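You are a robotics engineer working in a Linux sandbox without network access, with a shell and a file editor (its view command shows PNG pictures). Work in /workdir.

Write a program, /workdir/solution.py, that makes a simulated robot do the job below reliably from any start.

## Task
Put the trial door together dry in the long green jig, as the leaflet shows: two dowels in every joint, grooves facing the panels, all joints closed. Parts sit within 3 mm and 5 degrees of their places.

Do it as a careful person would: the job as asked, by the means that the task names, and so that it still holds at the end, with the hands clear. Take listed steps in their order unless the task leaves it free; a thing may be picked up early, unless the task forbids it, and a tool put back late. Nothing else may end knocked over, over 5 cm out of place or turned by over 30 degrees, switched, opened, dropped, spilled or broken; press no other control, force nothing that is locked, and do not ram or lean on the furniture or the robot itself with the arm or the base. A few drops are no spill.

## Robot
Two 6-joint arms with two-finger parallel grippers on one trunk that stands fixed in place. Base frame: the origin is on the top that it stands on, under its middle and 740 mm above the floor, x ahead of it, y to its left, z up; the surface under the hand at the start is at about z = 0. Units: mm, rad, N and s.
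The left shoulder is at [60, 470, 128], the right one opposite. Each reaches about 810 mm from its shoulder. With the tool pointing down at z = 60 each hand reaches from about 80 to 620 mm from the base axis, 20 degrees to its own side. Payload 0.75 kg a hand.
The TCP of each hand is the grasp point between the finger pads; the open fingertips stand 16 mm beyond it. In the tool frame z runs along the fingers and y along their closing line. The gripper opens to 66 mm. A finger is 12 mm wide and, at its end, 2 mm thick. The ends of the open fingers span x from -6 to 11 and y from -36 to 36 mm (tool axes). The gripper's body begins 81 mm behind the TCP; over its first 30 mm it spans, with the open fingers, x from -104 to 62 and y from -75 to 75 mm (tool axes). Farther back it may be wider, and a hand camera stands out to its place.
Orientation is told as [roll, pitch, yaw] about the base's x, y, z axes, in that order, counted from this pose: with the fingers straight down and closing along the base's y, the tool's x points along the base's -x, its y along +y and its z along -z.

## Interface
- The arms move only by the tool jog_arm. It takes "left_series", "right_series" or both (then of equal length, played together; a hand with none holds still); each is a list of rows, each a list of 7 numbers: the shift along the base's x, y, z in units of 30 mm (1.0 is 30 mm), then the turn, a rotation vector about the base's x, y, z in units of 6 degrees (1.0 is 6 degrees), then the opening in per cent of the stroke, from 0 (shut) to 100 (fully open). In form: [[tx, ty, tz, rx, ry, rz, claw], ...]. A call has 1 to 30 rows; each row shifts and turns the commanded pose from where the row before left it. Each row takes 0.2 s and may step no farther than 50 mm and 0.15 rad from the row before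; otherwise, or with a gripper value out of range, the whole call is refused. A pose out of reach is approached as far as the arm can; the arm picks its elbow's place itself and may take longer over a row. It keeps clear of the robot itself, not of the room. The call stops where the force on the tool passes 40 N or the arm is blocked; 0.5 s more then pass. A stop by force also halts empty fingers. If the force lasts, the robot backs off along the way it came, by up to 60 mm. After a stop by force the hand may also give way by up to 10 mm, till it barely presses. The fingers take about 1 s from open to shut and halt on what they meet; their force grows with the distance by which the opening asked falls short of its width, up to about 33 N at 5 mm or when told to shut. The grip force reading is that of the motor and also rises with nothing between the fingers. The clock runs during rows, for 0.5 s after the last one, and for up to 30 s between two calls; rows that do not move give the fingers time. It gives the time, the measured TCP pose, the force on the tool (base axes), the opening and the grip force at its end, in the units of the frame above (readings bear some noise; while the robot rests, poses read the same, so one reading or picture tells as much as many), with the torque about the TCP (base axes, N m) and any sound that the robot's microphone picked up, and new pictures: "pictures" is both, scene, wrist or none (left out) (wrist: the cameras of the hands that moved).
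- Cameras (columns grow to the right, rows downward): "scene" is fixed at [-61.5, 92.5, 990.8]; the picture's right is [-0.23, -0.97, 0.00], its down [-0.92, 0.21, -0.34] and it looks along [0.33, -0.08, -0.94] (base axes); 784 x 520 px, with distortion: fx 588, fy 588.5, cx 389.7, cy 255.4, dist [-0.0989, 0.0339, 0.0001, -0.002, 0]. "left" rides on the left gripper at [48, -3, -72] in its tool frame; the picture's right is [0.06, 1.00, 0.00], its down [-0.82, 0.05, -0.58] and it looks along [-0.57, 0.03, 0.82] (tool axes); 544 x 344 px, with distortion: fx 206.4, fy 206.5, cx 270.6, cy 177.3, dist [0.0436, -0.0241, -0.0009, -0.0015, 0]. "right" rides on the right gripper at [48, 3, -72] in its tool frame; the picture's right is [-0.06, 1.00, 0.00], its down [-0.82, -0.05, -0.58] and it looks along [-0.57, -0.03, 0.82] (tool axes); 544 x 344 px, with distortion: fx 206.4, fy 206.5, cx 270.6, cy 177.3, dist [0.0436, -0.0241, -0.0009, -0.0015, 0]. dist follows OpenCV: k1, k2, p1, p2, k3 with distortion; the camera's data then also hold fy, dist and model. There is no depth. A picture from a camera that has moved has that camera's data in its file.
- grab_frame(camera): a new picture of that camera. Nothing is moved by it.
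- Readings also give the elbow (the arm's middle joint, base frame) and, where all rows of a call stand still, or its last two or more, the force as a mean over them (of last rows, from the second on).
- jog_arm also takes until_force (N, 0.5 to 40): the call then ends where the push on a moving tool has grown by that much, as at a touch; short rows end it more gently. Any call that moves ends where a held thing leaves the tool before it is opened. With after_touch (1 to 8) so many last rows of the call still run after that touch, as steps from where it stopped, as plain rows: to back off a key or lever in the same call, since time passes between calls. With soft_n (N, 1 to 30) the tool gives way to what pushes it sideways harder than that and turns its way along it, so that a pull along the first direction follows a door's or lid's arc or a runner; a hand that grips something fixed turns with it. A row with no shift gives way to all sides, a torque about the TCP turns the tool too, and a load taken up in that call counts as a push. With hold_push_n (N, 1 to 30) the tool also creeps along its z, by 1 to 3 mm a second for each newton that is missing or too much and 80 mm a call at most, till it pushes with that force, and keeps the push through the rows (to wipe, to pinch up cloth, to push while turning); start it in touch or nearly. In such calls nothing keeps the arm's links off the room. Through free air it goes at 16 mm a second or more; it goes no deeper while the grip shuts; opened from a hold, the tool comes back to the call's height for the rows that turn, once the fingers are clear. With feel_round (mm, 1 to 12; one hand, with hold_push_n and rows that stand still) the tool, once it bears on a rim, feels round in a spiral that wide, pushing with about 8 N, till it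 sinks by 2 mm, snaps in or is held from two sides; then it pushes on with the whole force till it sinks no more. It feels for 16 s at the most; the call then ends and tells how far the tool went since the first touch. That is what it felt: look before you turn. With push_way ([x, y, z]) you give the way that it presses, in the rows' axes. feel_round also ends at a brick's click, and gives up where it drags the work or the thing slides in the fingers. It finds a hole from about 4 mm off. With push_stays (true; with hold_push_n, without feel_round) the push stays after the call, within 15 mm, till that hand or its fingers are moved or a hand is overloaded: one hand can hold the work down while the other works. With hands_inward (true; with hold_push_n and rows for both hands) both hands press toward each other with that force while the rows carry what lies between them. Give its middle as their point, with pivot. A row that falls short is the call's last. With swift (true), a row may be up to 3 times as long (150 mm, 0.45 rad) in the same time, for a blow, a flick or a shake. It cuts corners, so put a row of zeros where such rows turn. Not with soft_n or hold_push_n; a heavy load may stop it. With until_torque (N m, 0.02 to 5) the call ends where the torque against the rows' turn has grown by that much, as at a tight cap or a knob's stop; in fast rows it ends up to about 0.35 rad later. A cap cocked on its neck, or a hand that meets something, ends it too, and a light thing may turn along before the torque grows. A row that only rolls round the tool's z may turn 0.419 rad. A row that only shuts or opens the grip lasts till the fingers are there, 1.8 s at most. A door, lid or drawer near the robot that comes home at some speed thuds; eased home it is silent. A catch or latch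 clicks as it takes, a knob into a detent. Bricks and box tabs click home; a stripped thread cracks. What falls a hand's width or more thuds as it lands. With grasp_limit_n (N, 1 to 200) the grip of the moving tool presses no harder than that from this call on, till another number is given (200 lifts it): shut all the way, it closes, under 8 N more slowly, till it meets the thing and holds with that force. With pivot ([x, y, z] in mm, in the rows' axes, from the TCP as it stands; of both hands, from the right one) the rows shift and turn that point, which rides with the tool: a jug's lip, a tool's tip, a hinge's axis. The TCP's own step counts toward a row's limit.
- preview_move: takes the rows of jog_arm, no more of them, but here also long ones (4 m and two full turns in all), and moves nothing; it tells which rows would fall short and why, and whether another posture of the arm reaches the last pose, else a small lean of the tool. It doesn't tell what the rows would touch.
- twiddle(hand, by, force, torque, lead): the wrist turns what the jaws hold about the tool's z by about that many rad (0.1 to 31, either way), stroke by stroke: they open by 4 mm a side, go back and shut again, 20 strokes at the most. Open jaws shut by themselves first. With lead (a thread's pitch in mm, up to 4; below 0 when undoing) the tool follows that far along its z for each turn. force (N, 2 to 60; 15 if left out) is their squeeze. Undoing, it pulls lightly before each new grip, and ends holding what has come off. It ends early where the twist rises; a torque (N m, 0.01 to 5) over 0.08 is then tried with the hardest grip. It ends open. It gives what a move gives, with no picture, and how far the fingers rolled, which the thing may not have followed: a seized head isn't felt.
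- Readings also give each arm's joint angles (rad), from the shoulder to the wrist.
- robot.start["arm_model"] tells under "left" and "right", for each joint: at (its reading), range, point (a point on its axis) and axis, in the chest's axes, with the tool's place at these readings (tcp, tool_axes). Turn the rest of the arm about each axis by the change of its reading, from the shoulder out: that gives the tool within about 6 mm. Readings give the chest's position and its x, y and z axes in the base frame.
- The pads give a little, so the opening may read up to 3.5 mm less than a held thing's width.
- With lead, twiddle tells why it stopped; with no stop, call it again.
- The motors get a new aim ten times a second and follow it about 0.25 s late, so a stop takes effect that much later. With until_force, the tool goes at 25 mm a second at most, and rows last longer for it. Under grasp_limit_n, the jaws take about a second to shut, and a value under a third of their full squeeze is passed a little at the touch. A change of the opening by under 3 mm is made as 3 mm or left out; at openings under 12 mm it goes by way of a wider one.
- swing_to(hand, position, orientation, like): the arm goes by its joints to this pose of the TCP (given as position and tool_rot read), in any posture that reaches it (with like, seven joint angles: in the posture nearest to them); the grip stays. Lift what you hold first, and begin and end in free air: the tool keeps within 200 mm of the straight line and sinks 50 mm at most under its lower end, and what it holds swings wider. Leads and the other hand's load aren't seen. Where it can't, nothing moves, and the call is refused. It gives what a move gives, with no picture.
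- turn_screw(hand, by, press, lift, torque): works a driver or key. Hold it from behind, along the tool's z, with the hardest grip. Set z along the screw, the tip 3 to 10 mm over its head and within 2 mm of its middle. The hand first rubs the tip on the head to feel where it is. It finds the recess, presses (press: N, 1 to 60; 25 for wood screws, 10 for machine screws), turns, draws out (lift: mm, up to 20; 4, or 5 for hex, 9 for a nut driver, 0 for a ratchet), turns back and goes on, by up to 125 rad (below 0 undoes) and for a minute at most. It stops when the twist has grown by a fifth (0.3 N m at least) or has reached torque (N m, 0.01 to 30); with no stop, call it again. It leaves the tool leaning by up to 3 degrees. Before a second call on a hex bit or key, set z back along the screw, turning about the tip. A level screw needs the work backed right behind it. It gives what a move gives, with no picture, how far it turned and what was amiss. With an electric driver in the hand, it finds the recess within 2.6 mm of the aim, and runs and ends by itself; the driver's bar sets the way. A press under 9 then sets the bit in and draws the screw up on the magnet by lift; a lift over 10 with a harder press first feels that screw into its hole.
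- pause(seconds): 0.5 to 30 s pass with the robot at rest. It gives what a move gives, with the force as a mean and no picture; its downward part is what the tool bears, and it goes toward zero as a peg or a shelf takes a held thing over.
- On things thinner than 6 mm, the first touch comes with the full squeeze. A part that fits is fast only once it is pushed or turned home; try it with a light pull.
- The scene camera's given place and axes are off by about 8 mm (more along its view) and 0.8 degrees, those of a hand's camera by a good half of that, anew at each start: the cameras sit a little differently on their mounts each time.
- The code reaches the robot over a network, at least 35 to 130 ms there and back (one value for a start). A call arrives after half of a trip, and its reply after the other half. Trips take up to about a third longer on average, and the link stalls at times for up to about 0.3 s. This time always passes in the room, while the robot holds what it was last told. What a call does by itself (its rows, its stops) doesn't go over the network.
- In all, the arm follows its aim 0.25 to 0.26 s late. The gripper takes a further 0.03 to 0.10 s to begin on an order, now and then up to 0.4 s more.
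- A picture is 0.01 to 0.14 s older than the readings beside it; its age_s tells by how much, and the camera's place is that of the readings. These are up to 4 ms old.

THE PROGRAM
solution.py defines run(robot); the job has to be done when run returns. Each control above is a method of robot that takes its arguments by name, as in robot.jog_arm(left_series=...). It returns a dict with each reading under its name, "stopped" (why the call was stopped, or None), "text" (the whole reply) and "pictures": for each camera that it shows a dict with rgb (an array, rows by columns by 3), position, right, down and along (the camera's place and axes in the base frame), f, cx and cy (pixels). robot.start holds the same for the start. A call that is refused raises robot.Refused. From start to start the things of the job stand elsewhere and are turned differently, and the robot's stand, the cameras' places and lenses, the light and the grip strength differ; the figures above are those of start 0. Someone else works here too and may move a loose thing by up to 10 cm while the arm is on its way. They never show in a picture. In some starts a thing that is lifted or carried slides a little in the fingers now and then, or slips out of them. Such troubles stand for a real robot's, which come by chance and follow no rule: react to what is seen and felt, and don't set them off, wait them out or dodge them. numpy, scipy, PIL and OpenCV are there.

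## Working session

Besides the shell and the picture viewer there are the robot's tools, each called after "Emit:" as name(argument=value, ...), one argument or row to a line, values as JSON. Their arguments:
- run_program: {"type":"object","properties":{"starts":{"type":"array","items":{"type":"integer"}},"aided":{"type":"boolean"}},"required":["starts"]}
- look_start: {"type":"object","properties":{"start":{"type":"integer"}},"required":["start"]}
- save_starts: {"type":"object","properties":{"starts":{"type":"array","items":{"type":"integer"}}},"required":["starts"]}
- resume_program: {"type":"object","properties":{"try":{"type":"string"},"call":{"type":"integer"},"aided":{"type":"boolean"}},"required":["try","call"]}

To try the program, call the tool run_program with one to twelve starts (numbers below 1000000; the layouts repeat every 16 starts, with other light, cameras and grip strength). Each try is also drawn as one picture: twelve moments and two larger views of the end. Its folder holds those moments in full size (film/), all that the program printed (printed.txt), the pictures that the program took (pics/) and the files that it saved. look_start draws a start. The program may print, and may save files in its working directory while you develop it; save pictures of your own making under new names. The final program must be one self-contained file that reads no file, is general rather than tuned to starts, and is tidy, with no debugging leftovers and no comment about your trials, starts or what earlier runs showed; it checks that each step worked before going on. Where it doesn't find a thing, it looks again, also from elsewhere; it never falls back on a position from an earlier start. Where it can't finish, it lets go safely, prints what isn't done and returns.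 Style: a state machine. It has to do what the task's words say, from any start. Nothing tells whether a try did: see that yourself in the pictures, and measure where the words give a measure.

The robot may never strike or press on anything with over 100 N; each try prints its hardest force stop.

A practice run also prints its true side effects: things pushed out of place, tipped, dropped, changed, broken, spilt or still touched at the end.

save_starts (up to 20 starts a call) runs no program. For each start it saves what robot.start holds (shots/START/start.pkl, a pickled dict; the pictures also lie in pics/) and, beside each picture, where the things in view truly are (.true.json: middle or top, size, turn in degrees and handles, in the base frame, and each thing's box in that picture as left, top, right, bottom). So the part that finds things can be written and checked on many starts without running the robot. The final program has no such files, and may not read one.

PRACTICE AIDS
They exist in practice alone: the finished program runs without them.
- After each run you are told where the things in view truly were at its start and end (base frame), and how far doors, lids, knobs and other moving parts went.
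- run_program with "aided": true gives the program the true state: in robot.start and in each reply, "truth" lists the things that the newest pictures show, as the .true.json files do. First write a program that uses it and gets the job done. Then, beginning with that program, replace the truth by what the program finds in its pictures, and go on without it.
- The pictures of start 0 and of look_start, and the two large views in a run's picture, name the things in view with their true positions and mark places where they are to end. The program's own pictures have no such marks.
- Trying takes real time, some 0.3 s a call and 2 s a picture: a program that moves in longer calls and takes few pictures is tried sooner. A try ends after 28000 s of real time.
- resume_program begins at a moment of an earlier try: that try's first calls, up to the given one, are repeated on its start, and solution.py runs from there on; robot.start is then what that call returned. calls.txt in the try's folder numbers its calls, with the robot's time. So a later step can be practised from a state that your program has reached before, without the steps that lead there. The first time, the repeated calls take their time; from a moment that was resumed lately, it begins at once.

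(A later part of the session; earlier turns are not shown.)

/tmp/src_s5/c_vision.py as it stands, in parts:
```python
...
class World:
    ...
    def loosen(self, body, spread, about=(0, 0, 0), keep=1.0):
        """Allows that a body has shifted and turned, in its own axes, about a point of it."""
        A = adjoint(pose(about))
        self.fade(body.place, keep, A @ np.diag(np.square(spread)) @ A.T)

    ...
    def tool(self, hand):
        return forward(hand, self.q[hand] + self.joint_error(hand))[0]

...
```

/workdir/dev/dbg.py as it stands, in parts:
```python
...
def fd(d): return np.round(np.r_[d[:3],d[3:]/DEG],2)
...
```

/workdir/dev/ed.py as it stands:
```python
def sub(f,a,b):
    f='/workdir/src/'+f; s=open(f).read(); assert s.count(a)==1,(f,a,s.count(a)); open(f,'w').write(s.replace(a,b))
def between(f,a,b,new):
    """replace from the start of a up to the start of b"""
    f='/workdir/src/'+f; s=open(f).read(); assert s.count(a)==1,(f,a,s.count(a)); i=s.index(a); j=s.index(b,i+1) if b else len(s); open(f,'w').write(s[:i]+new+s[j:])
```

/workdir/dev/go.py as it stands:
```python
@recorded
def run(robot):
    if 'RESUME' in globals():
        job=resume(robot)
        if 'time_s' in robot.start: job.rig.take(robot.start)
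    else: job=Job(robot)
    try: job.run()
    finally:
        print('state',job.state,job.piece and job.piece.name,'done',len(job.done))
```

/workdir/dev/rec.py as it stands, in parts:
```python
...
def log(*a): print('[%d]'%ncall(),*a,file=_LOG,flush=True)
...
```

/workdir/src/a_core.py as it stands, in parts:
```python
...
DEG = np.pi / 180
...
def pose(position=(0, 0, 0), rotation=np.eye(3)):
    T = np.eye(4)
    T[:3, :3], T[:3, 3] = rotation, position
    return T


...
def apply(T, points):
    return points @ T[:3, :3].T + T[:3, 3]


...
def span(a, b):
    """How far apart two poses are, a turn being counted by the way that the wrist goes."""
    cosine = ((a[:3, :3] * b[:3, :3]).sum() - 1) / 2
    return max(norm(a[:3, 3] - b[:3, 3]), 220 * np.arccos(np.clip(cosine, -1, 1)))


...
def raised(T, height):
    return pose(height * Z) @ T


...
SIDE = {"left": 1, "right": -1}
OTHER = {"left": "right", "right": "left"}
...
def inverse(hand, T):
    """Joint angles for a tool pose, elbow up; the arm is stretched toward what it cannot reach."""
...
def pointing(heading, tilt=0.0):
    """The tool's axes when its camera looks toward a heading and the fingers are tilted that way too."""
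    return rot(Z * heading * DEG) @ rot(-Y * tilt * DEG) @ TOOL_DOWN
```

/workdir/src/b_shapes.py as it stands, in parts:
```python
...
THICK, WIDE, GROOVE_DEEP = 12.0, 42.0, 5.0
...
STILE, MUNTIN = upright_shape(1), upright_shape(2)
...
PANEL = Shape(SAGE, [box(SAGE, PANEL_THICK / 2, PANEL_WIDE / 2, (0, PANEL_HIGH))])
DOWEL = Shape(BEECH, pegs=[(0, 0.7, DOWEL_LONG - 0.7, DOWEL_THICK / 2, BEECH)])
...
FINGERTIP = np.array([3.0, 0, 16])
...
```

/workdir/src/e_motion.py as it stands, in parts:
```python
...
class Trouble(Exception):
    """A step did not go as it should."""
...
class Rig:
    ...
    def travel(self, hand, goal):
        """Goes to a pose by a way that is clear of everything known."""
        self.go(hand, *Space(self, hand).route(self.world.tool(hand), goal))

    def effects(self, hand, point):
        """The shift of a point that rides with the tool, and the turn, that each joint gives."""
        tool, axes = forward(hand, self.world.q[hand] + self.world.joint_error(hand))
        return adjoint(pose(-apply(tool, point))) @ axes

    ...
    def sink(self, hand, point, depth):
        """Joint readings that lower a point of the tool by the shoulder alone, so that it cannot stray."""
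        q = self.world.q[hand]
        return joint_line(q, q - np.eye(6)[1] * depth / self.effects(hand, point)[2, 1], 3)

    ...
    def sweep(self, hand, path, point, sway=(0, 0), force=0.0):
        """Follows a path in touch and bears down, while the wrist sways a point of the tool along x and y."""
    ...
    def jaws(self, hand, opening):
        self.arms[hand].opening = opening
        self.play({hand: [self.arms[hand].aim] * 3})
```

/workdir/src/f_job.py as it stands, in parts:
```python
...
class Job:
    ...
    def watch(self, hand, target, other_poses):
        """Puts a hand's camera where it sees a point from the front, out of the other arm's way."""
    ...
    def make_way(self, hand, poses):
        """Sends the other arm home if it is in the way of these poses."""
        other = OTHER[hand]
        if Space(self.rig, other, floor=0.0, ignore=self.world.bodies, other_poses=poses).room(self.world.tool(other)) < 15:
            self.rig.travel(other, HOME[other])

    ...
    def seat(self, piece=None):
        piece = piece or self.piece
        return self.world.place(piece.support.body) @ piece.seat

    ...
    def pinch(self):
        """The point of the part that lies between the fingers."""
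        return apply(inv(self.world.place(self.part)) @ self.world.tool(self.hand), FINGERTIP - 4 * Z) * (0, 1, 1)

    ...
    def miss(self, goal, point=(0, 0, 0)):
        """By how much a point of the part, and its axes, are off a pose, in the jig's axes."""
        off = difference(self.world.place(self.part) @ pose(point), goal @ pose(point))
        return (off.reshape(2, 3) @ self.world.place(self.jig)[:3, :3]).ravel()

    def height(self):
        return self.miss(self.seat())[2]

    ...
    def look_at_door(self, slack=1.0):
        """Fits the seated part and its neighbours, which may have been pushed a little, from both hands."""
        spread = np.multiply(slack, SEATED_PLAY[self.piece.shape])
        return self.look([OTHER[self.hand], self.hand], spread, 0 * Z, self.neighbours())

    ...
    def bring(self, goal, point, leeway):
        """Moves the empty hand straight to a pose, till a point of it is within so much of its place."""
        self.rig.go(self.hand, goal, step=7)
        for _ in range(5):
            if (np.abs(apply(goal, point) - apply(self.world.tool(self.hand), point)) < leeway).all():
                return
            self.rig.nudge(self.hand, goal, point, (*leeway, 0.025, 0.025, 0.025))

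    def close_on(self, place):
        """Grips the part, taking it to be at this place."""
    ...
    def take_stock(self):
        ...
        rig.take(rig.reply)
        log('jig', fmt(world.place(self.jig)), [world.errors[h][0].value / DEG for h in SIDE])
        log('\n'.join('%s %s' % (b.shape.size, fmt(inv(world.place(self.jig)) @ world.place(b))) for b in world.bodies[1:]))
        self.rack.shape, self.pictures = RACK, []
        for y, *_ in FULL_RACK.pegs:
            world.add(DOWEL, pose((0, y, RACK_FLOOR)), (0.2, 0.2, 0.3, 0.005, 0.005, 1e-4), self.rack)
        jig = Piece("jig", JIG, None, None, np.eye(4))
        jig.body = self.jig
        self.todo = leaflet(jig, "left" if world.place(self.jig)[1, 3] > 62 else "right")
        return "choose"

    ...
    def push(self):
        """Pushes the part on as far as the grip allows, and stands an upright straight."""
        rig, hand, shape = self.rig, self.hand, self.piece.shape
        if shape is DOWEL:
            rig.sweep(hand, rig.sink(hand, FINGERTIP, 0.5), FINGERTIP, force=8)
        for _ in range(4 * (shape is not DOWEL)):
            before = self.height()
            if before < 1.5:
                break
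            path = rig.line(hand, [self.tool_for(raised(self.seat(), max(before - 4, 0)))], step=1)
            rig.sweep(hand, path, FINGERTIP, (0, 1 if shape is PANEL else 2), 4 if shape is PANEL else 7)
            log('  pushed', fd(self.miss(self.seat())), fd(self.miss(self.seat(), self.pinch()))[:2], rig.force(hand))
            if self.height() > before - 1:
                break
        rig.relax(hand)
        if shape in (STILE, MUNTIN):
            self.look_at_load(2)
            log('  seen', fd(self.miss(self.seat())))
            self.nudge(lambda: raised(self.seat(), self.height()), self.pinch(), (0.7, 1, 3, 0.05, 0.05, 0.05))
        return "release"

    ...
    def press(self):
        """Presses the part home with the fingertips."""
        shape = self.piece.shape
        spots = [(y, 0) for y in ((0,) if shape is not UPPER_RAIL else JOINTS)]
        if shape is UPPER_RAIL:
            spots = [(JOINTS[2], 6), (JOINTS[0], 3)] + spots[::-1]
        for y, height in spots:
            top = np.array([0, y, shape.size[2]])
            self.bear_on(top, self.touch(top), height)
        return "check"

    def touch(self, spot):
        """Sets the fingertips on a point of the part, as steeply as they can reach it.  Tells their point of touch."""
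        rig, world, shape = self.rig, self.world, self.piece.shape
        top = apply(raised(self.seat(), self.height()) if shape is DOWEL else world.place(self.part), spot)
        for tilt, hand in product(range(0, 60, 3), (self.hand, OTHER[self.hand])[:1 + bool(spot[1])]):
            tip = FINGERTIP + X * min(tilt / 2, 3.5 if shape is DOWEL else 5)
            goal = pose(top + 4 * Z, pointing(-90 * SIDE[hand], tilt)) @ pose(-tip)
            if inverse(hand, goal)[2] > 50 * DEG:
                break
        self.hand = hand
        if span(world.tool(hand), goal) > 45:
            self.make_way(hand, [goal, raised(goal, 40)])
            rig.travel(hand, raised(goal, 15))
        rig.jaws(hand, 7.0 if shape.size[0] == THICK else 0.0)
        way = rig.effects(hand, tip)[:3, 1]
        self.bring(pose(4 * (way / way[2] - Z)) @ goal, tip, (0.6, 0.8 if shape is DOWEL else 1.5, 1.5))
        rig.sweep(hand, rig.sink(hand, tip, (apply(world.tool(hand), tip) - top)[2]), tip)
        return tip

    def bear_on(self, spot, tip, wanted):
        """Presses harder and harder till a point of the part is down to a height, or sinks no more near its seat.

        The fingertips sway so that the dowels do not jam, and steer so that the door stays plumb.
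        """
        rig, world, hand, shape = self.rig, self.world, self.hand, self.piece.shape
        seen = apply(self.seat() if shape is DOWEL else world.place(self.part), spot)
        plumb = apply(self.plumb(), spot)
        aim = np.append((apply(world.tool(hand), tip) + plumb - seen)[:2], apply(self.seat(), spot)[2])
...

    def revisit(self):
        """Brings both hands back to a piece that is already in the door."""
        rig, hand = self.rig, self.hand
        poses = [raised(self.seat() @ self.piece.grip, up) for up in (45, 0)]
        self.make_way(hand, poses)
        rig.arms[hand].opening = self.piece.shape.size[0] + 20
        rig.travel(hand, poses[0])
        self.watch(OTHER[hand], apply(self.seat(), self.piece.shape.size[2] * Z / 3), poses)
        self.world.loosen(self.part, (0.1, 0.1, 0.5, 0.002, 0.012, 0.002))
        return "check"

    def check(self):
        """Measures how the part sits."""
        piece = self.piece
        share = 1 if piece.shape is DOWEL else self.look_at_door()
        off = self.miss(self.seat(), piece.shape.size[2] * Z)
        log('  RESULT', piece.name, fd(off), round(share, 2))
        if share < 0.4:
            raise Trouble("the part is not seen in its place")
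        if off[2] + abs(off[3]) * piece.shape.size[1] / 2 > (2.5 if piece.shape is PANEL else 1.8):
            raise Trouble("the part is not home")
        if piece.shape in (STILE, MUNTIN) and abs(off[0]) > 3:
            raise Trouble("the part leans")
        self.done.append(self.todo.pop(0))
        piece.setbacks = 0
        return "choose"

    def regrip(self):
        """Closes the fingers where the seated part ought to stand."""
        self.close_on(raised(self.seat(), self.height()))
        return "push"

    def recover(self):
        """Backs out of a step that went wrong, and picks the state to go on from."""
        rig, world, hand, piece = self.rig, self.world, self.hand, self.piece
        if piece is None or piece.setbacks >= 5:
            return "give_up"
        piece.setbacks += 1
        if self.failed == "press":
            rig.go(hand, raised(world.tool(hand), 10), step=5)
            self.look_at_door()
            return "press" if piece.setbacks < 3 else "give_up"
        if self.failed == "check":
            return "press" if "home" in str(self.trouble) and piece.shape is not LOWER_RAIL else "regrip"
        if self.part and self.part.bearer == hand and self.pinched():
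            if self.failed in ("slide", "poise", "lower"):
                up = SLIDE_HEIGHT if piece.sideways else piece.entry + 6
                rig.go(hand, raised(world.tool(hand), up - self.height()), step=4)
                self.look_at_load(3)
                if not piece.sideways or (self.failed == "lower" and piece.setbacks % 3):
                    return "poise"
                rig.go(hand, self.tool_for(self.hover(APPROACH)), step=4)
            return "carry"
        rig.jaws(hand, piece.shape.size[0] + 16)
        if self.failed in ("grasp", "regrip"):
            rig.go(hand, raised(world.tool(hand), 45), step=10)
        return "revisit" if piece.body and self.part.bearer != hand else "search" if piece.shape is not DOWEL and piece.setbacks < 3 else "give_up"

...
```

```bash
cd /workdir && cat > /tmp/e1.py <<'EOF'
exec(open('/workdir/dev/ed.py').read())
between('f_job.py','    def touch(self, spot):','    def bear_on(', '''    def attend(self, spot):
        """Brings the hand that reaches it most steeply over a point of the seated part.  Tells the tool's axes."""
        rig, shape = self.rig, self.piece.shape
        top = apply(raised(self.seat(), self.height() + 4), spot)
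        ways = product(range(0, 60, 3), [self.hand] if shape is DOWEL else SIDE)
        for tilt, hand in sorted(ways, key=lambda way: way[0] + 10 * (way[1] != self.hand)):
            goal = pose(top, pointing(-90 * SIDE[hand], tilt)) @ pose(-FINGERTIP)
            if inverse(hand, goal)[2] > 50 * DEG:
                break
        self.hand = hand
        if span(self.world.tool(hand), goal) > 45:
            poses = [raised(goal, up) for up in (20, -25)]
            self.watch(OTHER[hand], top - shape.size[2] / 2 * Z, poses)
            rig.arms[hand].opening = shape.size[0] + 20
            rig.travel(hand, poses[0])
            self.look_at_door()
        return goal[:3, :3]

    def touch(self, spot):
        """Sets the fingertips on a point of the part.  Tells their point of touch."""
        rig, world, shape, axes = self.rig, self.world, self.piece.shape, self.attend(spot)
        top = apply(raised(self.seat(), self.height()) if shape is DOWEL else world.place(self.part), spot)
        hand, tip = self.hand, FINGERTIP + X * min(30 * axes[2, 0], 3.5 if shape is DOWEL else 5)
        rig.jaws(hand, 7.0 if shape.size[0] == THICK else 0.0)
        way = rig.effects(hand, tip)[:3, 1]
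        self.bring(pose(top + 4 * way / way[2], axes) @ pose(-tip), tip, (0.6, 0.8 if shape is DOWEL else 1.5, 1.5))
        rig.sweep(hand, rig.sink(hand, tip, (apply(world.tool(hand), tip) - top)[2]), tip)
        return tip

''')
between('f_job.py','    def revisit(self):','    def recover(', '''    def revisit(self):
        """Brings both hands back to a piece that is already in the door."""
        self.world.loosen(self.part, (0.1, 0.1, 0.5, 0.006, 0.012, 0.002))
        self.attend(self.piece.shape.size[2] * Z)
        return "check"

    def check(self):
        """Measures how the part sits."""
        piece = self.piece
        share = 1 if piece.shape is DOWEL else self.look_at_door()
        off = self.miss(self.seat(), piece.shape.size[2] * Z)
        log('  RESULT', piece.name, fd(off), round(share, 2))
        if share < 0.4:
            raise Trouble("the part is not seen in its place")
        if off[2] + abs(off[3]) * piece.shape.size[1] / 2 > (2.5 if piece.shape is PANEL else 1.8):
            raise Trouble("the part is not home")
        if piece.shape in (STILE, MUNTIN) and max(abs(off[:2])) > (0.8 + 0.3 * piece.setbacks if piece in self.done else 3):
            raise Trouble("the part leans")
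        self.done.append(self.todo.pop(0))
        piece.setbacks = 0
        return "choose"

    def regrip(self):
        """Closes the fingers where the seated part ought to stand."""
        top = self.piece.shape.size[2] * Z
        axes = self.attend(top)
        place = raised(self.seat(), self.height())
        self.piece.grip = inv(place) @ pose(apply(place, top - 13 * Z), axes) @ pose(-FINGERTIP)
        self.rig.jaws(self.hand, self.piece.shape.size[0] + 20)
        self.close_on(place)
        return "push"

''')
sub('f_job.py','[1, 3] > 62 else','[1, 3] > 25 else')
sub('f_job.py','self.pinch(), (0.7, 1, 3, 0.05, 0.05, 0.05))','self.pinch(), (0.5, 0.5, 3, 0.05, 0.05, 0.05))')
sub('f_job.py','self.bear_on(top, self.touch(top), height)','self.bear_on(top, self.touch(top), height)')
EOF
python3 /tmp/e1.py && python3 dev/mk.py dev/go.py && python3 - <<'EOF'
exec(open('/workdir/dev/dbg.py').read())
print(pointing(-90,20), pointing(90,20))
EOF
(timeout 560 dev/tp 320 50 left > /tmp/tp1.txt &  timeout 560 dev/tp 320 0 right > /tmp/tp2.txt; wait); tail -n 6 /tmp/tp1.txt /tmp/tp2.txt
```

```text
[[-0.    1.    0.  ]
 [ 0.94  0.   -0.34]
 [-0.34  0.   -0.94]] [[-0.   -1.    0.  ]
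 [-0.94  0.    0.34]
 [-0.34  0.   -0.94]]
==> /tmp/tp1.txt <==
dowel in the muntin          t= 808 cpu= 20 grip left 11 0 15 4.9 47; watch right 180 45 72 12; press left -6.3
dowel in the muntin          t= 859 cpu= 21 grip left 11 0 12 5.0 49; watch right 180 45 72 12; press left -3.2
dowel in the right stile     t= 906 cpu= 21 grip right 11 0 3 5.2 47; watch left 180 45 72 12; press right -0.1
dowel in the right stile     t= 955 cpu= 22 grip right 11 0 0 5.2 51; watch left 180 45 72 12; press right 3.0
TROUBLE revisit left stile there is no place to watch from {}
Trouble: there is no place to watch from

==> /tmp/tp2.txt <==
dowel in the right stile     t= 956 cpu= 25 grip right 11 0 0 5.2 60; watch left 180 45 72 12; press right 3.0
dowel in the right stile     t=1008 cpu= 26 grip right 11 0 0 5.2 65; watch left 180 45 72 12; press right 3.0
right stile                  t=1008 cpu= 26 
muntin                       t=1023 cpu= 27 watch right 250 45 82 12
left stile                   t=1030 cpu= 27 watch right 180 45 82 12
top rail                     t=1194 cpu= 31 grip right 20 0 27 12.3 48; watch left 180 45 72 12; press left 3.0; watch right 300 45 82 12
```

```bash
cd /workdir && cat > /tmp/e1.py <<'EOF'
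exec(open('/workdir/dev/ed.py').read())
sub('f_job.py','min(30 * axes[2, 0]','min(-30 * axes[2, 0]')
sub('f_job.py','''            self.watch(OTHER[hand], top - shape.size[2] / 2 * Z, poses)
            rig.arms[hand].opening = shape.size[0] + 20
            rig.travel(hand, poses[0])
''','''            self.make_way(hand, poses)
            rig.arms[hand].opening = shape.size[0] + 20
            rig.travel(hand, poses[0])
            self.watch(OTHER[hand], top - shape.size[2] / 2 * Z, poses)
''')
EOF
python3 /tmp/e1.py && python3 dev/mk.py dev/go.py
(timeout 560 dev/tp 320 50 left > /tmp/tp1.txt &  timeout 560 dev/tp 320 99 left > /tmp/tp2.txt; wait); tail -n 5 /tmp/tp1.txt /tmp/tp2.txt
```

```text
==> /tmp/tp1.txt <==
dowel in the right stile     t= 958 cpu= 21 grip right 11 0 0 5.2 51; watch left 180 45 72 12; press right 3.0
left stile                   t= 971 cpu= 22 watch right 180 45 82 12
muntin                       t=1003 cpu= 24 watch right 180 45 82 12
right stile                  t=1029 cpu= 25 watch left 180 45 72 12
top rail                     t=1196 cpu= 29 grip right 20 0 39 12.5 52; watch left 180 45 72 12; press left 3.0; watch right 180 45 72 12

==> /tmp/tp2.txt <==
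dowel in the right stile     t= 960 cpu= 23 grip right 11 0 12 5.0 51; watch left 180 45 72 12; press right 6.5
left stile                   t= 972 cpu= 23 watch right 180 45 82 12
muntin                       t=1001 cpu= 25 watch right 180 45 82 12
right stile                  t=1025 cpu= 26 watch left 180 45 72 12
top rail                     t=1195 cpu= 30 grip right 20 15 42 12.8 44; watch left 180 45 72 12; press left 3.0; watch right 180 45 82 12
```

Emit:
run_program(
  starts=[0,1,2,3,4,5,6,7,8,12,13,15],
)

```text
start 0: the program ran to its end; ended at 257 s after 121 calls; force stops 0; side effects: none; picture: runs/029_start0/film.png
truly, at the start (base frame, mm): 
truly, at the end (base frame, mm): 
Not done: bottom rail - the part is not home
state None bottom rail done 0

start 1: the program ran to its end; ended at 2348 s after 1223 calls; force stops 0; side effects: none; picture: runs/029_start1/film.png
truly, at the start (base frame, mm): 
truly, at the end (base frame, mm): white door stile middle [320.0, 49.0, 33.0], turned 90.0 degrees; white door stile middle [255.0, 57.0, 9.0], turned -90.0 degrees; white end rail middle [329.0, 201.0, 144.0], turned -90.0 degrees; white middle rail middle [329.0, 49.0, 144.0], turned 90.0 degrees; white end rail middle [330.0, -102.0, 144.0], turned 90.0 degrees; green door panel middle [330.0, 125.0, 143.0], turned 90.0 degrees; green door panel middle [330.0, -27.0, 144.0], turned -89.0 degrees; fluted dowel middle [338.0, 191.0, 230.0], turned -91.0 degrees; fluted dowel middle [338.0, 211.0, 230.0], turned -92.0 degrees; fluted dowel middle [338.0, 38.0, 230.0], turned -82.0 degrees; fluted dowel middle [220.0, -203.0, 3.0], turned 119.0 degrees; fluted dowel middle [339.0, -91.0, 231.0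], turned -105.0 degrees; leaflet middle [602.0, 88.0, 133.0], turned -96.0 degrees
Not done: top rail - the fingers found nothing to press on
state None top rail done 21

start 2: the program ran to its end; ended at 442 s after 155 calls; force stops 1, the hardest at 42 N; side effects: none; picture: runs/029_start2/film.png
truly, at the start (base frame, mm): 
truly, at the end (base frame, mm): 
Not done: dowel under the left stile - a move was cut short
state None dowel under the left stile done 1

start 3: the program ran to its end; ended at 1453 s after 678 calls; force stops 0; side effects: none; picture: runs/029_start3/film.png
truly, at the start (base frame, mm): 
truly, at the end (base frame, mm): 
Not done: left stile - the part is not home
state None left stile done 11

start 4: the program ran to its end; ended at 936 s after 444 calls; force stops 0; side effects: none; picture: runs/029_start4/film.png
truly, at the start (base frame, mm): 
truly, at the end (base frame, mm): 
Not done: right stile - the part is not home
state None right stile done 7

start 5: the program ran to its end; ended at 1115 s after 492 calls; force stops 2, the hardest at 40 N; side effects: none; picture: runs/029_start5/film.png
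truly, at the start (base frame, mm): 
truly, at the end (base frame, mm): 
Not done: muntin - a move was cut short
state None muntin done 9

start 6: the program ran to its end; ended at 2368 s after 1194 calls; force stops 0; side effects: none; picture: runs/029_start6/film.png
truly, at the start (base frame, mm): 
truly, at the end (base frame, mm): 
Not done: dowel in the right stile - the fingers found nothing to press on
state None dowel in the right stile done 17

start 7: the program ran to its end; ended at 582 s after 260 calls; force stops 0; side effects: none; picture: runs/029_start7/film.png
truly, at the start (base frame, mm): 
truly, at the end (base frame, mm): 
Not done: dowel under the muntin - the fingers found nothing to press on
state None dowel under the muntin done 4

start 8: the program ran to its end; ended at 572 s after 275 calls; force stops 0; side effects: none; picture: runs/029_start8/film.png
truly, at the start (base frame, mm): 
truly, at the end (base frame, mm): 
Not done: dowel under the muntin - the fingers found nothing to press on
state None dowel under the muntin done 4

start 12: the program ran to its end; ended at 1533 s after 749 calls; force stops 0; side effects: none; picture: runs/029_start12/film.png
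truly, at the start (base frame, mm): 
truly, at the end (base frame, mm): 
Not done: right stile - the part leans
state None right stile done 11

start 13: the program ran to its end; ended at 713 s after 293 calls; force stops 3, the hardest at 40 N; side effects: none; picture: runs/029_start13/film.png
truly, at the start (base frame, mm): 
truly, at the end (base frame, mm): 
Not done: dowel under the muntin - a move was cut short
state None dowel under the muntin done 4

start 15: the program ran to its end; ended at 1429 s after 718 calls; force stops 0; side effects: door rail is still touched; door panel is still touched; picture: runs/029_start15/film.png
truly, at the start (base frame, mm): 
truly, at the end (base frame, mm): 
Not done: right panel - the part does not enter
state None right panel done 8
```

```bash
cd /workdir; ls runs | tail -n 12; dev/lq 029_start1 300 800 | head -220
```

```text
029_start0
029_start1
029_start12
029_start13
029_start15
029_start2
029_start3
029_start4
029_start5
029_start6
029_start7
029_start8
[308] wider 5 0.61
[308] held 55 [-0.16 0.2 -1.23 1.09 0.13 -0. ]
[315] held [-0.28 -0.36 -0.23 1.27 0.26 -0. ]
[321] align [ 0.93 1.12 0. 0.22 -0.12 0.19]
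[327] align [-0.64 -1.06 0.01 -0.37 0.35 -0.07]
[333] wider 5 0.75
[333] align [ 0.61 1.23 0. 0.18 0.1 -0.13]
[339] wider 5 0.78
[339] wider 25 0.85
[339] align [-0.65 -1.92 -6.82 -4.67 0.95 -0.22]
[344] wider 25 0.82
[344] align [-0.42 1.48 7.01 2.74 0.44 0.46]
[350] align [-0.45 -0.52 0. 0.84 -0.12 0.07]
[351] lower [ 0.1 0.66 12.57 1.12 -0.27 -0.03] [-2.3 -2.6 1.5]
[352] lower 0 [-0.05 0.58 10.39 0.91 -0.14 -0.02] [-2.85 -2.74 6.36]
[360] press right 3.0 0.0 10 [0.28 0.2 7.67] [-1.1 -3.8 9.1]
[361] press right 3.0 0.0 14 [0.96 0.7 2.3 ] [-3.8 -4.7 12.6]
[362] press right 3.0 0.0 18 [1.96 1.47 0.42] [ 0.4 -1.1 22.7]
[364] left at [0.65 1.03 0.95]
[366] RESULT dowel under the right stile [-0. -0. 0. 0. 0. 0.] 1
[377] held 55 [-1.29 -1.06 0.65 -0.47 0.46 -0.02]
[382] held [-1.23 -0.88 0.92 -0.35 0.45 0.07]
[388] align [ 1.62 -0.29 0.03 0.01 0.03 -0.04]
[394] align [-1.31 0.91 0.09 0.32 0.36 0.04]
[400] align [-0.89 -1.68 0.05 0.01 0.17 -0.13]
[406] align [-0.17 0.61 0.05 0.02 0.42 -0.09]
[407] lower [ 0.37 0.6 17.57 0.25 0.48 -0.03] [-1.2 2. 4.1]
[408] lower 0 [ 0.61 0.56 15.75 0.42 0.57 -0.04] [-0.9 1.37 4.69]
[409] pushed [-1.39 1.11 12.98 -0.03 -0.15 -0.13] [-1.81 1.21] [ 1.7 -1.7 2.1]
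[410] pushed [-0.32 0.77 5.56 0.22 0.5 0.33] [1.11 0.14] [0.4 0. 6.6]
[411] pushed [ 0.02 -0.9 4.93 -0.43 -0.47 -0.23] [-1.31 0.32] [ 5. -3.3 8.4]
[414] seen [ 0.01 -0.06 5.98 -0.11 -0.51 -0.18]
[419] RESULT left stile [-1.98 -0.32 6.25 0.08 -0.63 -0.05] 0.91
[419] TROUBLE check the part is not home
[423] press left 3.0 0.0 10 [ 0.24 -1.38 2.24] [-3. 2.3 7.9]
[424] press left 3.0 0.0 14 [ 1.53 -0.84 0.33] [-0.3 2.6 14.3]
[426] left at [-0.82 0.26 0.56]
[430] RESULT left stile [ 0.88 -0.09 0.18 0.01 0.28 -0.04] 0.93
[439] wider 5 0.9
[439] wider 5 0.93
[439] held 55 [-1.36 0.36 3.04 -0.48 0.33 -0.24]
[445] wider 5 0.87
[445] wider 5 0.88
[445] wider 5 0.88
[445] wider 5 0.9
[445] held [-3.49 -0.94 2.58 -1.12 1.05 -0.32]
[451] align [-0.47 0.12 3.27 0.2 0.34 -0.68]
[457] wider 5 0.93
[457] wider 5 0.93
[457] wider 5 0.85
[457] align [ 0.7 0.66 0.52 0.32 -0.07 0.58]
[459] slid [ 1.85 3.73 0.18 3.18 -0.06 -0.11] [-3.8 -6.8 -3.4]
[461] wider 5 0.93
[461] wider 5 0.94
[461] wider 25 0.86
[461] slid [ 4.61 1.22 0.68 2.46 -1.03 0.16]
[464] wider 5 0.82
[464] wider 5 0.84
[464] wider 25 0.89
[464] wider 25 0.92
[464] swung [ 5.74 1.69 -5.3 0.78 -1.31 -1.14] [ 2.3 -0.28 -5.39 0.78 -1.31 -1.14] [-3.07 -6.27 -3.28]
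[470] wider 5 0.84
[470] align [ 5.05 -1.24 -0.42 0.15 -0.3 -0.05]
[476] align [ 5.13 0. -0.04 0.29 -0.56 -0.25]
[482] wider 5 0.95
[482] wider 5 0.98
[482] align [ 1.43 -4.35 -0.51 -0.76 0.1 -0.09]
[487] wider 5 0.93
[487] wider 5 0.94
[487] wider 5 0.91
[487] wider 25 0.99
[487] align [-0.06 -6.22 0. -2.19 0.19 0.07]
[493] wider 5 0.93
[493] wider 5 0.94
[493] wider 5 0.89
[493] wider 5 0.91
[493] align [-0.85 -2.56 3.19 -1.23 0.37 0.33]
[499] align [-0.46 -0.15 0. -0.47 -0.07 0.7 ]
[500] lower [-1.29 -0.16 2.08 -0.58 0.11 0.67] [ -5. -10.6 -1. ]
[501] lower 0 [-1.42 -1.38 1.24 -0.79 0.42 0.67] [-0.95 -4.28 8.93]
[506] RESULT left panel [ 0.84 -0.71 -0.57 0.3 0.39 0.39] 0.84
[517] held 55 [ 0.62 -2.18 0.9 -0.33 -0.27 0.03]
[524] held [ 0.3 -1.86 0.8 -0.15 -0.15 -0.03]
[527] align [ 0.21 0.72 -0.29 0.62 0.11 0.3 ]
[529] slid [-0.36 5.24 2.08 3.55 0.01 0.45] [ 8. -10.6 5.2]
[531] wider 5 0.94
[531] slid [ 0.34 2.37 1.78 2.47 -0.07 0.42]
[534] wider 5 0.84
[534] swung [-1.4 2.36 -0.18 -0.27 -0.02 0.09] [-1.44 3.07 -0.19 -0.27 -0.02 0.09] [ 1.23 -2.45 -2.09]
[540] align [ 1.29 0.75 0. 0.05 -0.07 0.32]
[546] align [ 0.74 1.26 0. 0.21 -0.05 0.39]
[550] align [-0.38 0.29 0. 0.09 0.13 0.5 ]
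[551] lower [-0.42 0.07 19.42 -0.03 0.05 0.57] [ 1.9 -1.3 3.6]
[552] lower 0 [-0.17 0.58 17.51 0.15 0.04 0.61] [ 0.73 -0.52 4.9 ]
[553] pushed [-0.37 2.97 13.44 0.11 -0.21 -0.25] [-0.95 2.68] [ 1.9 -2.8 4.3]
[554] pushed [-0.67 -0.38 8.31 0.11 0.16 0.22] [-0.23 -0.7 ] [ 3.2 -2.6 10.9]
[555] pushed [ 0.02 3.58 7.55 -0.03 -0.32 -0.13] [-0.89 3.68] [-1.5 0.5 2.9]
[558] wider 25 0.86
[558] wider 5 0.6
[558] seen [ 0.44 0.47 9.32 -1.22 -0.32 -0.17]
[566] wider 5 0.9
[566] RESULT muntin [ 1.3 1.12 9.51 -0.48 0.34 0.03] 0.94
[566] TROUBLE check the part is not home
[573] press left 8.0 0.0 10 [ 0.87 -1.71 1.68] [ 3.1 -4.6 12.3]
[574] press left 8.0 0.0 14 [-1.07 0.53 0.44] [ 1.8 -3.5 10.1]
[576] left at [0.67 0.23 0.56]
[580] wider 5 0.95
[580] wider 5 0.96
[580] RESULT muntin [ 1.79 -0.51 0.26 0.05 0.46 -0.17] 0.96
[584] wider 5 0.95
[584] wider 25 0.99
[589] wider 5 0.65
[589] held 55 [-5.29 -2.03 1.78 -0.73 1.64 -0.38]
[595] wider 5 0.94
[595] wider 5 0.78
[595] wider 5 0.85
[595] held [-2.73 -0.05 5.11 2.16 0.84 -0.14]
[598] align [ 2.76 -4.64 2.11 -0.21 -1.47 -0.14]
[602] wider 5 0.85
[602] wider 25 0.91
[602] align [-0.45 -6.66 -0.29 -1.76 -0.25 0.17]
[606] align [-0.26 -1.5 0.72 -0.96 0.55 0.07]
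[608] slid [ 0.4 6.43 1.49 3.55 -0.02 -0.1 ] [1.7 1.6 3.2]
[610] wider 25 0.95
[610] wider 25 0.98
[610] wider 5 0.92
[610] slid [ 0.01 0.79 0.14 1.54 0.28 -0.34]
[613] wider 5 0.96
[613] swung [-0.26 2.89 -7.18 0.09 0.15 -0.06] [ 0.13 2.65 -7.17 0.09 0.15 -0.06] [-1.91 -3.66 -2.91]
[617] wider 5 0.92
[617] align [-0.65 2.93 0. 0.77 0.29 0.16]
[621] wider 5 0.85
[621] wider 5 0.87
[621] align [-1.17 2.06 -0.9 0.84 0.35 0.14]
[627] align [-0.73 0.62 -1.47 0.34 -0.29 -0.06]
[628] lower [-0.27 0.95 4.73 0.57 -0.43 -0.05] [-4.2 -6.5 1.6]
[629] lower 0 [-0.11 0.28 2.34 0.34 -0.41 -0.13] [-4.7 -8.93 2.15]
[630] pushed [ 0.74 2.26 0.79 0.4 -0.02 0. ] [0.69 1.1 ] [1.5 1. 7.6]
[635] RESULT right panel [ 1. 1.03 -1.6 0.02 0.27 -0.02] 0.91
[646] held 55 [ 0. 1.49 0.13 0.4 -0. 0. ]
[653] wider 5 0.73
[653] wider 25 0.78
[653] held [-0.39 0.48 1.33 0.05 0.07 -0.47]
[657] align [ 0.29 0.46 0.53 0.51 -0.02 -0.54]
[659] slid [-2.7 3.96 2.56 3.49 0.18 -0.18] [ 8. -14.2 5.5]
[661] wider 5 0.63
[661] wider 25 0.72
[661] wider 5 0.9
[661] slid [ 0.22 -1.42 2.44 1.98 0.69 -0.09]
[664] wider 5 0.73
[664] wider 5 0.87
[664] swung [-2.25 -1.23 3.45 -1.74 0.33 -0.03] [-1.38 3.32 3.4 -1.74 0.33 -0.03] [-1.86 1.99 -4.88]
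[670] wider 5 0.91
[670] align [ 0.03 -0.6 0.86 -0.79 -0.44 -0.06]
[671] lower [-1.48 -1.93 22.51 -1.15 -0.48 -0.3 ] [-2.2 4.4 2.8]
[672] lower 0 [-1.14 -0.7 18.1 -0.73 -0.42 -0.48] [-0.01 -0.62 5.72]
[673] pushed [ 1. -0.84 12.81 0.14 0.08 -0.25] [ 1.27 -1.22] [-5.9 10.8 1.5]
[674] pushed [-4.03 3.73 12.44 0.12 -0.17 -0.47] [-4.47 3.44] [-3.2 4.4 -1.7]
[677] seen [-1.21 -0.89 14.69 -1.53 -0.54 -0.46]
[685] wider 5 0.63
[685] wider 25 0.74
[685] wider 25 0.74
[685] wider 5 0.68
[685] wider 25 0.73
[685] RESULT right stile [-1.48 2.98 14.44 -1.04 -0.49 0.24] 0.95
[685] TROUBLE check the part is not home
[693] wider 5 0.87
[693] wider 5 0.94
[698] press right 3.0 0.0 10 [ 0.64 1.06 13.41] [-2.2 -4.7 5. ]
[699] press right 3.0 0.0 14 [ 1.69 1.7 12.69] [-1.9 -3.2 11.2]
[700] press right 3.0 0.0 18 [ 0.75 1.5 11.41] [-4.1 -6.1 13.3]
[701] press right 3.0 0.0 21 [ 1. 0.21 10.24] [-5.3 -8.9 14. ]
[702] press right 3.0 0.0 24 [1.27 0.14 7.8 ] [ 1.4 1.9 22.3]
[703] press right 3.0 0.0 27 [0.97 0.17 2.34] [-3.7 -5.2 16.7]
[704] press right 3.0 0.0 27 [ 2.08 0.51 -0.17] [ 2.4 0.9 25.5]
[706] left at [-1.26 -1.12 5.78]
[710] wider 5 0.91
[710] wider 5 0.91
[710] wider 5 0.9
[710] RESULT right stile [ 0.21 0.52 0.12 -0.29 -0. 0.22] 0.9
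[719] held 55 [ 0.01 -1. -0.11 -0.58 0. 0. ]
[724] wider 5 0.81
[724] held [ 0.03 -1.04 -0.01 -0.59 0. 0. ]
[730] wider 25 0.7
[730] align [-0.57 -0.59 0. -1.51 0.97 -0.08]
[736] wider 5 0.68
[736] align [ 0.28 -0.21 0. -0.34 -0.12 0.08]
[737] lower [ 0.84 -1.15 17.21 -0.25 -0.09 0.05] [-0.6 -0.1 1.3]
[738] lower 0 [ 1.33 -1.71 12.88 0.19 0.31 0.04] [ 1.04 -0.25 3.62]
[744] wider 5 0.91
[744] stands 0.6470588235294118 [-0.04 -0.09 6.98 0.37 -0.19 -0. ]
[748] press left 3.0 0.0 10 [ 2.17 -2. 0.88] [-2.1 3. 4.7]
[749] press left 3.0 0.0 14 [ 0.28 -1.48 0.62] [-0.9 0.6 20. ]
[751] left at [0.28 0.35 1.17]
[753] RESULT dowel in the left stile [-0.14 -0.28 -0. 0.37 -0.19 -0. ] 1
[763] wider 5 0.92
[763] held 55 [-0.02 -1.59 -0.87 -2.29 0.03 -0. ]
[769] held [ 0.04 -1.52 -0.97 -2.02 0.04 0. ]
[775] wider 25 0.82
[775] wider 25 0.85
[775] align [ 0.35 -0.17 0. 4.04 -0.49 0.1 ]
[778] wider 5 0.74
[778] align [-0.9 -1.25 0.9 -0.96 0.12 0.13]
[782] wider 5 0.65
[782] align [ 0.26 0.35 0. -0.81 -0.22 0.31]
[783] lower [ 1.19 -0.65 17.19 -0.69 -0.06 0.28] [0.3 0.7 2.6]
[784] lower 0 [ 2.06 -1.55 12.18 -0.08 0.46 0.28] [-0.35 0.77 1.84]
[790] stands 0.4931506849315068 [-0.03 0.01 6.51 0.01 -0.23 0. ]
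[799] press left 3.0 0.0 10 [ 3.28 -0.95 1.38] [-1.3 1.2 5.4]
[800] press left 3.0 0.0 14 [-0.48 -0.93 1.05] [ 0.9 -0.1 20.9]
```

View /workdir/runs/029_start1/film.png

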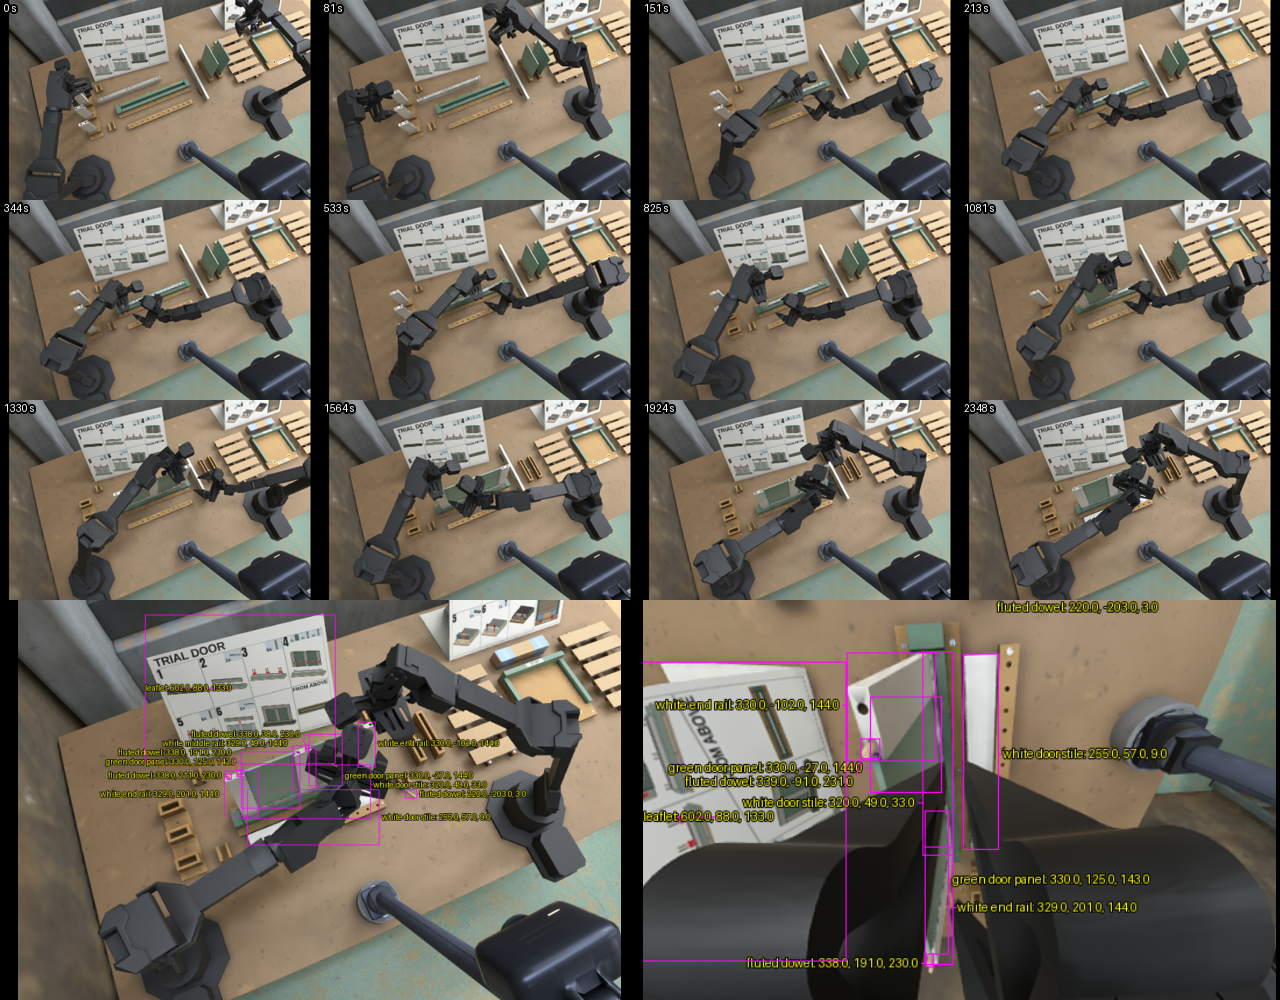

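```bash
cd /workdir && dev/lq 029_start1 800 1300 | grep -v wider | cut -c1-110 | head -190
```

```text
[800] press left 3.0 0.0 14 [-0.48 -0.93 1.05] [ 0.9 -0.1 20.9]
[801] press left 3.0 0.0 18 [-2.68 -0.46 0.88] [-0.3 2.3 24. ]
[803] left at [-0.24 -0.1 1.39]
[805] RESULT dowel in the left stile [-0.17 -0. -0. 0.01 -0.23 0. ] 1
[814] held 55 [-0.05 -0.66 0.55 -0.22 0.07 -0. ]
[820] held [-0.04 -0.88 0.49 -1.05 0.13 0. ]
[826] align [-0.09 0.5 2.07 0.28 -0.19 -0.3 ]
[829] align [ 0.35 0.28 0. 0.1 -0.1 -0.02]
[830] lower [ 0.57 -0.26 18.68 0.04 -0.19 -0.04] [ 1.9 -1.8 4. ]
[831] lower 0 [ 0.55 -0.79 18.02 0.03 -0.19 -0.05] [-1.66 3.03 5.73]
[837] stands 0.8695652173913043 [-0.06 -0.12 15.93 0.79 0.37 0. ]
[841] press left 6.5 0.0 10 [ 1.44 0.1 16.19] [-2.7 2.8 9.1]
[842] press left 6.5 0.0 14 [ 1.32 1. 14.46] [-4.8 7. 10.1]
[843] press left 6.5 0.0 18 [ 0.33 1.93 13.23] [-3.7 6.6 16.2]
[844] press left 6.5 0.0 21 [ 1.46 -0.94 1.5 ] [ 1.8 0.7 16.2]
[845] press left 6.5 0.0 24 [-1.13 -1.27 0.09] [-1.3 4. 24.2]
[847] left at [-0.46 -0.65 0.48]
[849] RESULT dowel in the muntin [ 0.27 -0.6 -0. 0.79 0.37 0. ] 1
[861] held 55 [-0.02 -1.86 0.16 -2.59 -0.01 -0. ]
[867] held [ 0.01 -1.92 0.09 -3.09 -0. -0. ]
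[873] align [-1.09 1.7 0. 0.91 1.2 -0.26]
[876] align [-0.27 -0.12 0.2 0.62 0.93 -0.25]
[877] lower [-0.38 -0.75 17.47 0.85 1.2 -0.24] [-4.7 7. -2.4]
[878] lower 0 [-0.19 -0.28 15.37 1.26 1.33 -0.25] [-1.64 2.69 5.71]
[884] stands 0.9444444444444444 [ 0. -0.26 16.2 1. 0.92 0.01]
[890] press left 6.5 0.0 10 [ 1.97 -2.67 4.19] [ 0. -1.8 2.3]
[891] press left 6.5 0.0 14 [-0.93 2.54 -7.57] [-6.7 9.7 -4.7]
[892] left at [-0.58 2.21 -7.11]
[894] TROUBLE press the fingers found nothing to press on
[903] press left 6.5 0.0 10 [16.37 -1.76 -0.8 ] [ 0. -1.5 2.5]
[905] left at [12.64 2.35 -1.5 ]
[907] RESULT dowel in the muntin [ 0.62 -0.79 -0.01 1.02 0.89 -0.06] 1
[915] held 55 [-0.17 0.24 1.6 0.66 0.17 -0. ]
[921] held [ 0.81 -0.96 -0.75 -1.35 -1.53 -0.04]
[925] align [-1.26 2.15 0. 3.48 1.84 0.17]
[931] align [-0.56 -0.87 -1.47 0.5 0.28 -0.02]
[934] align [ 0.03 -0.17 0. 0.72 0.19 -0.03]
[935] lower [ 0.34 0.3 18.27 0.5 0.38 -0.03] [-6.8 -9. -4.6]
[936] lower 0 [ 1.47 1.17 17.66 0.56 0.16 -0.04] [ 0.53 -0.29 8.49]
[942] stands 0.8387096774193549 [ 0.01 0.29 15.58 -0.58 -0.18 0. ]
[946] press right 6.1 0.0 10 [ 1.94 1.55 15.06] [-1.7 -2.5 9.2]
[947] press right 6.1 0.0 14 [ 1.34 1.36 13.55] [ 1.5 2.2 17.6]
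[948] press right 6.1 0.0 18 [ 1.61 0.27 12.54] [ 4. 4.4 24.9]
[949] press right 6.1 0.0 21 [-0.54 0.53 11.49] [ 1.8 3.1 24.1]
[950] press right 6.1 0.0 24 [0.52 0.54 0.64] [-0.7 -3.1 14.4]
[952] left at [-1.21 0.25 0.78]
[954] RESULT dowel in the right stile [-0.13 0.47 -0. -0.58 -0.18 0. ] 1
[964] held 55 [-0.18 0.99 -1.7 0.94 0.15 0. ]
[970] held [-0.36 0.61 -1.34 1.05 0.22 0.01]
[975] align [ 0.26 0.17 0. -0.53 0.74 0.07]
[976] lower [ 0.94 1.27 18.13 -0.46 0.71 0.03] [ 0.5 -0.3 4. ]
[977] lower 0 [ 1.85 0.74 17.37 -0.77 0.72 0. ] [-5.21 -7.77 2.66]
[983] stands 0.7821782178217822 [ 0.15 0.33 18.02 -0.42 0.61 -0.01]
[987] press right 3.0 0.0 10 [3.51 3.4 7.47] [-3.1 -4.3 -3. ]
[988] press right 3.0 0.0 14 [ 2.45 3.59 -9.45] [1.3 3.9 3.1]
[989] left at [ 2.69 3.44 -8.57]
[991] TROUBLE press the fingers found nothing to press on
[1001] press right 6.1 0.0 10 [24.21 2.68 0.24] [-3.7 -5.5 -3.8]
[1003] left at [20.24 -0.3 0.54]
[1005] RESULT dowel in the right stile [ 0.5 0.33 0.06 -0.43 0.6 0.04] 1
[1005] ## revisit left stile t=1981
[1011] RESULT left stile [ 2.46 0.14 0.37 -0.06 0.82 -0.17] 0.68
[1011] TROUBLE check the part leans
[1011] ## regrip left stile t=1993
[1020] seen [-0.84 -0.3 0.29 -0.26 0.31 0.3 ]
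[1024] RESULT left stile [ 2.26 -0.21 -2.58 0.09 0.75 0.13] 0.72
[1024] TROUBLE check the part leans
[1024] ## regrip left stile t=2010
[1030] seen [ 0.16 0.29 -2.15 0.12 -0.02 0.44]
[1034] RESULT left stile [ 2.14 0.17 -0.81 -0.08 0.67 0.04] 0.75
[1034] TROUBLE check the part leans
[1034] ## regrip left stile t=2022
[1040] seen [-0.41 -0.47 -0.51 -0.17 0.06 0.53]
[1044] RESULT left stile [ 2.03 -0.15 -1.67 0.02 0.65 0.29] 0.71
[1044] TROUBLE check the part leans
[1044] ## regrip left stile t=2034
[1050] seen [-0.25 -0.39 -1.05 -0.11 0.2 0.53]
[1054] RESULT left stile [ 2.01 0.2 -1.42 -0.09 0.65 0.24] 0.73
[1054] TROUBLE check the part leans
[1054] ## regrip left stile t=2046
[1060] seen [-0.54 -0.65 -0.53 -0.23 0.01 0.38]
[1067] RESULT left stile [ 1.67 -0.42 -2.93 0.13 0.53 -0.17] 0.75
[1067] ## revisit muntin t=2062
[1076] RESULT muntin [17.78 0.49 0.38 -0.01 5.43 0.16] 0.76
[1076] TROUBLE check the part leans
[1076] ## regrip muntin t=2090
[1084] TROUBLE regrip the fingers did not close on the part
[1086] ## revisit muntin t=2108
[1088] RESULT muntin [ 1.47 1.04 1.31 -0.15 0.28 0.13] 0.8
[1088] TROUBLE check the part leans
[1088] ## regrip muntin t=2108
[1097] seen [-0.25 0.49 1.26 -0.03 -0.02 0.12]
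[1105] RESULT muntin [ 2.16 1.1 0.86 -0.35 0.69 0.15] 0.78
[1105] TROUBLE check the part leans
[1105] ## regrip muntin t=2128
[1112] seen [ 0.28 0.49 0.28 -0.29 -0.26 0.36]
[1118] RESULT muntin [ 0.57 -0.48 1.33 0.12 0.18 0.44] 0.77
[1118] ## revisit right stile t=2145
[1127] RESULT right stile [ 0.95 0.99 0.57 -0.28 0.22 0.26] 0.83
[1127] TROUBLE check the part leans
[1127] ## regrip right stile t=2172
[1134] seen [-0.3 -0.36 0.17 -0.4 -0.12 0.36]
[1140] RESULT right stile [ 0.44 0.18 0.18 -0.11 0.15 -0.11] 0.87
[1149] held 130 [-0.11 -0.17 1.67 0.32 -0.2 -0.35]
[1155] held [-0.08 -0.2 1.78 0.23 -0.18 -0.32]
[1161] align [0.16 0.14 5.44 0.32 0.01 1.2 ]
[1167] align [ 0.94 -1.85 2.78 0.77 0.14 -0.36]
[1173] align [ 0.42 -0.82 2.31 0.27 -0.08 -0.15]
[1179] align [ 0.37 -0.55 2.22 0.43 0.51 -0.22]
[1180] lower [ 0.31 0.08 21.86 1.04 0.19 -0.26] [-5.1 -6.2 3.5]
[1181] lower 0 [ 0.42 1.01 20.87 0.91 0.27 -0.2 ] [-2.34 -2.05 6.62]
[1182] lower 1.2 [ 0.13 1.29 15.52 0.25 0.65 -0.36] [-2.5 -2.4 3.8]
[1183] lower 2.0 [ 2.05 -0.61 -1.1 -2.01 1.45 -0.63] [-1.3 -0.9 -1.3]
[1195] press right 6.1 -152.0 10 [ 2.05 2.51 -22.04] [2.8 3.2 3.9]
[1196] left at [ 1.68 2.1 -21.52]
[1198] TROUBLE press the fingers found nothing to press on
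[1207] press right 6.1 -152.0 10 [-14.39 3.06 -22.86] [1.4 3. 3.2]
[1208] left at [-14.34 2.3 -22.69]
[1210] TROUBLE press the fingers found nothing to press on
[1217] press right 4.6 -152.0 10 [-27.64 0.26 -22.59] [-2. -3. -1.]
[1218] left at [-27.3 0.25 -22.43]
[1220] TROUBLE press the fingers found nothing to press on
[1223] ## give_up top rail t=2348
[1223] real 3308.5805158615112
```

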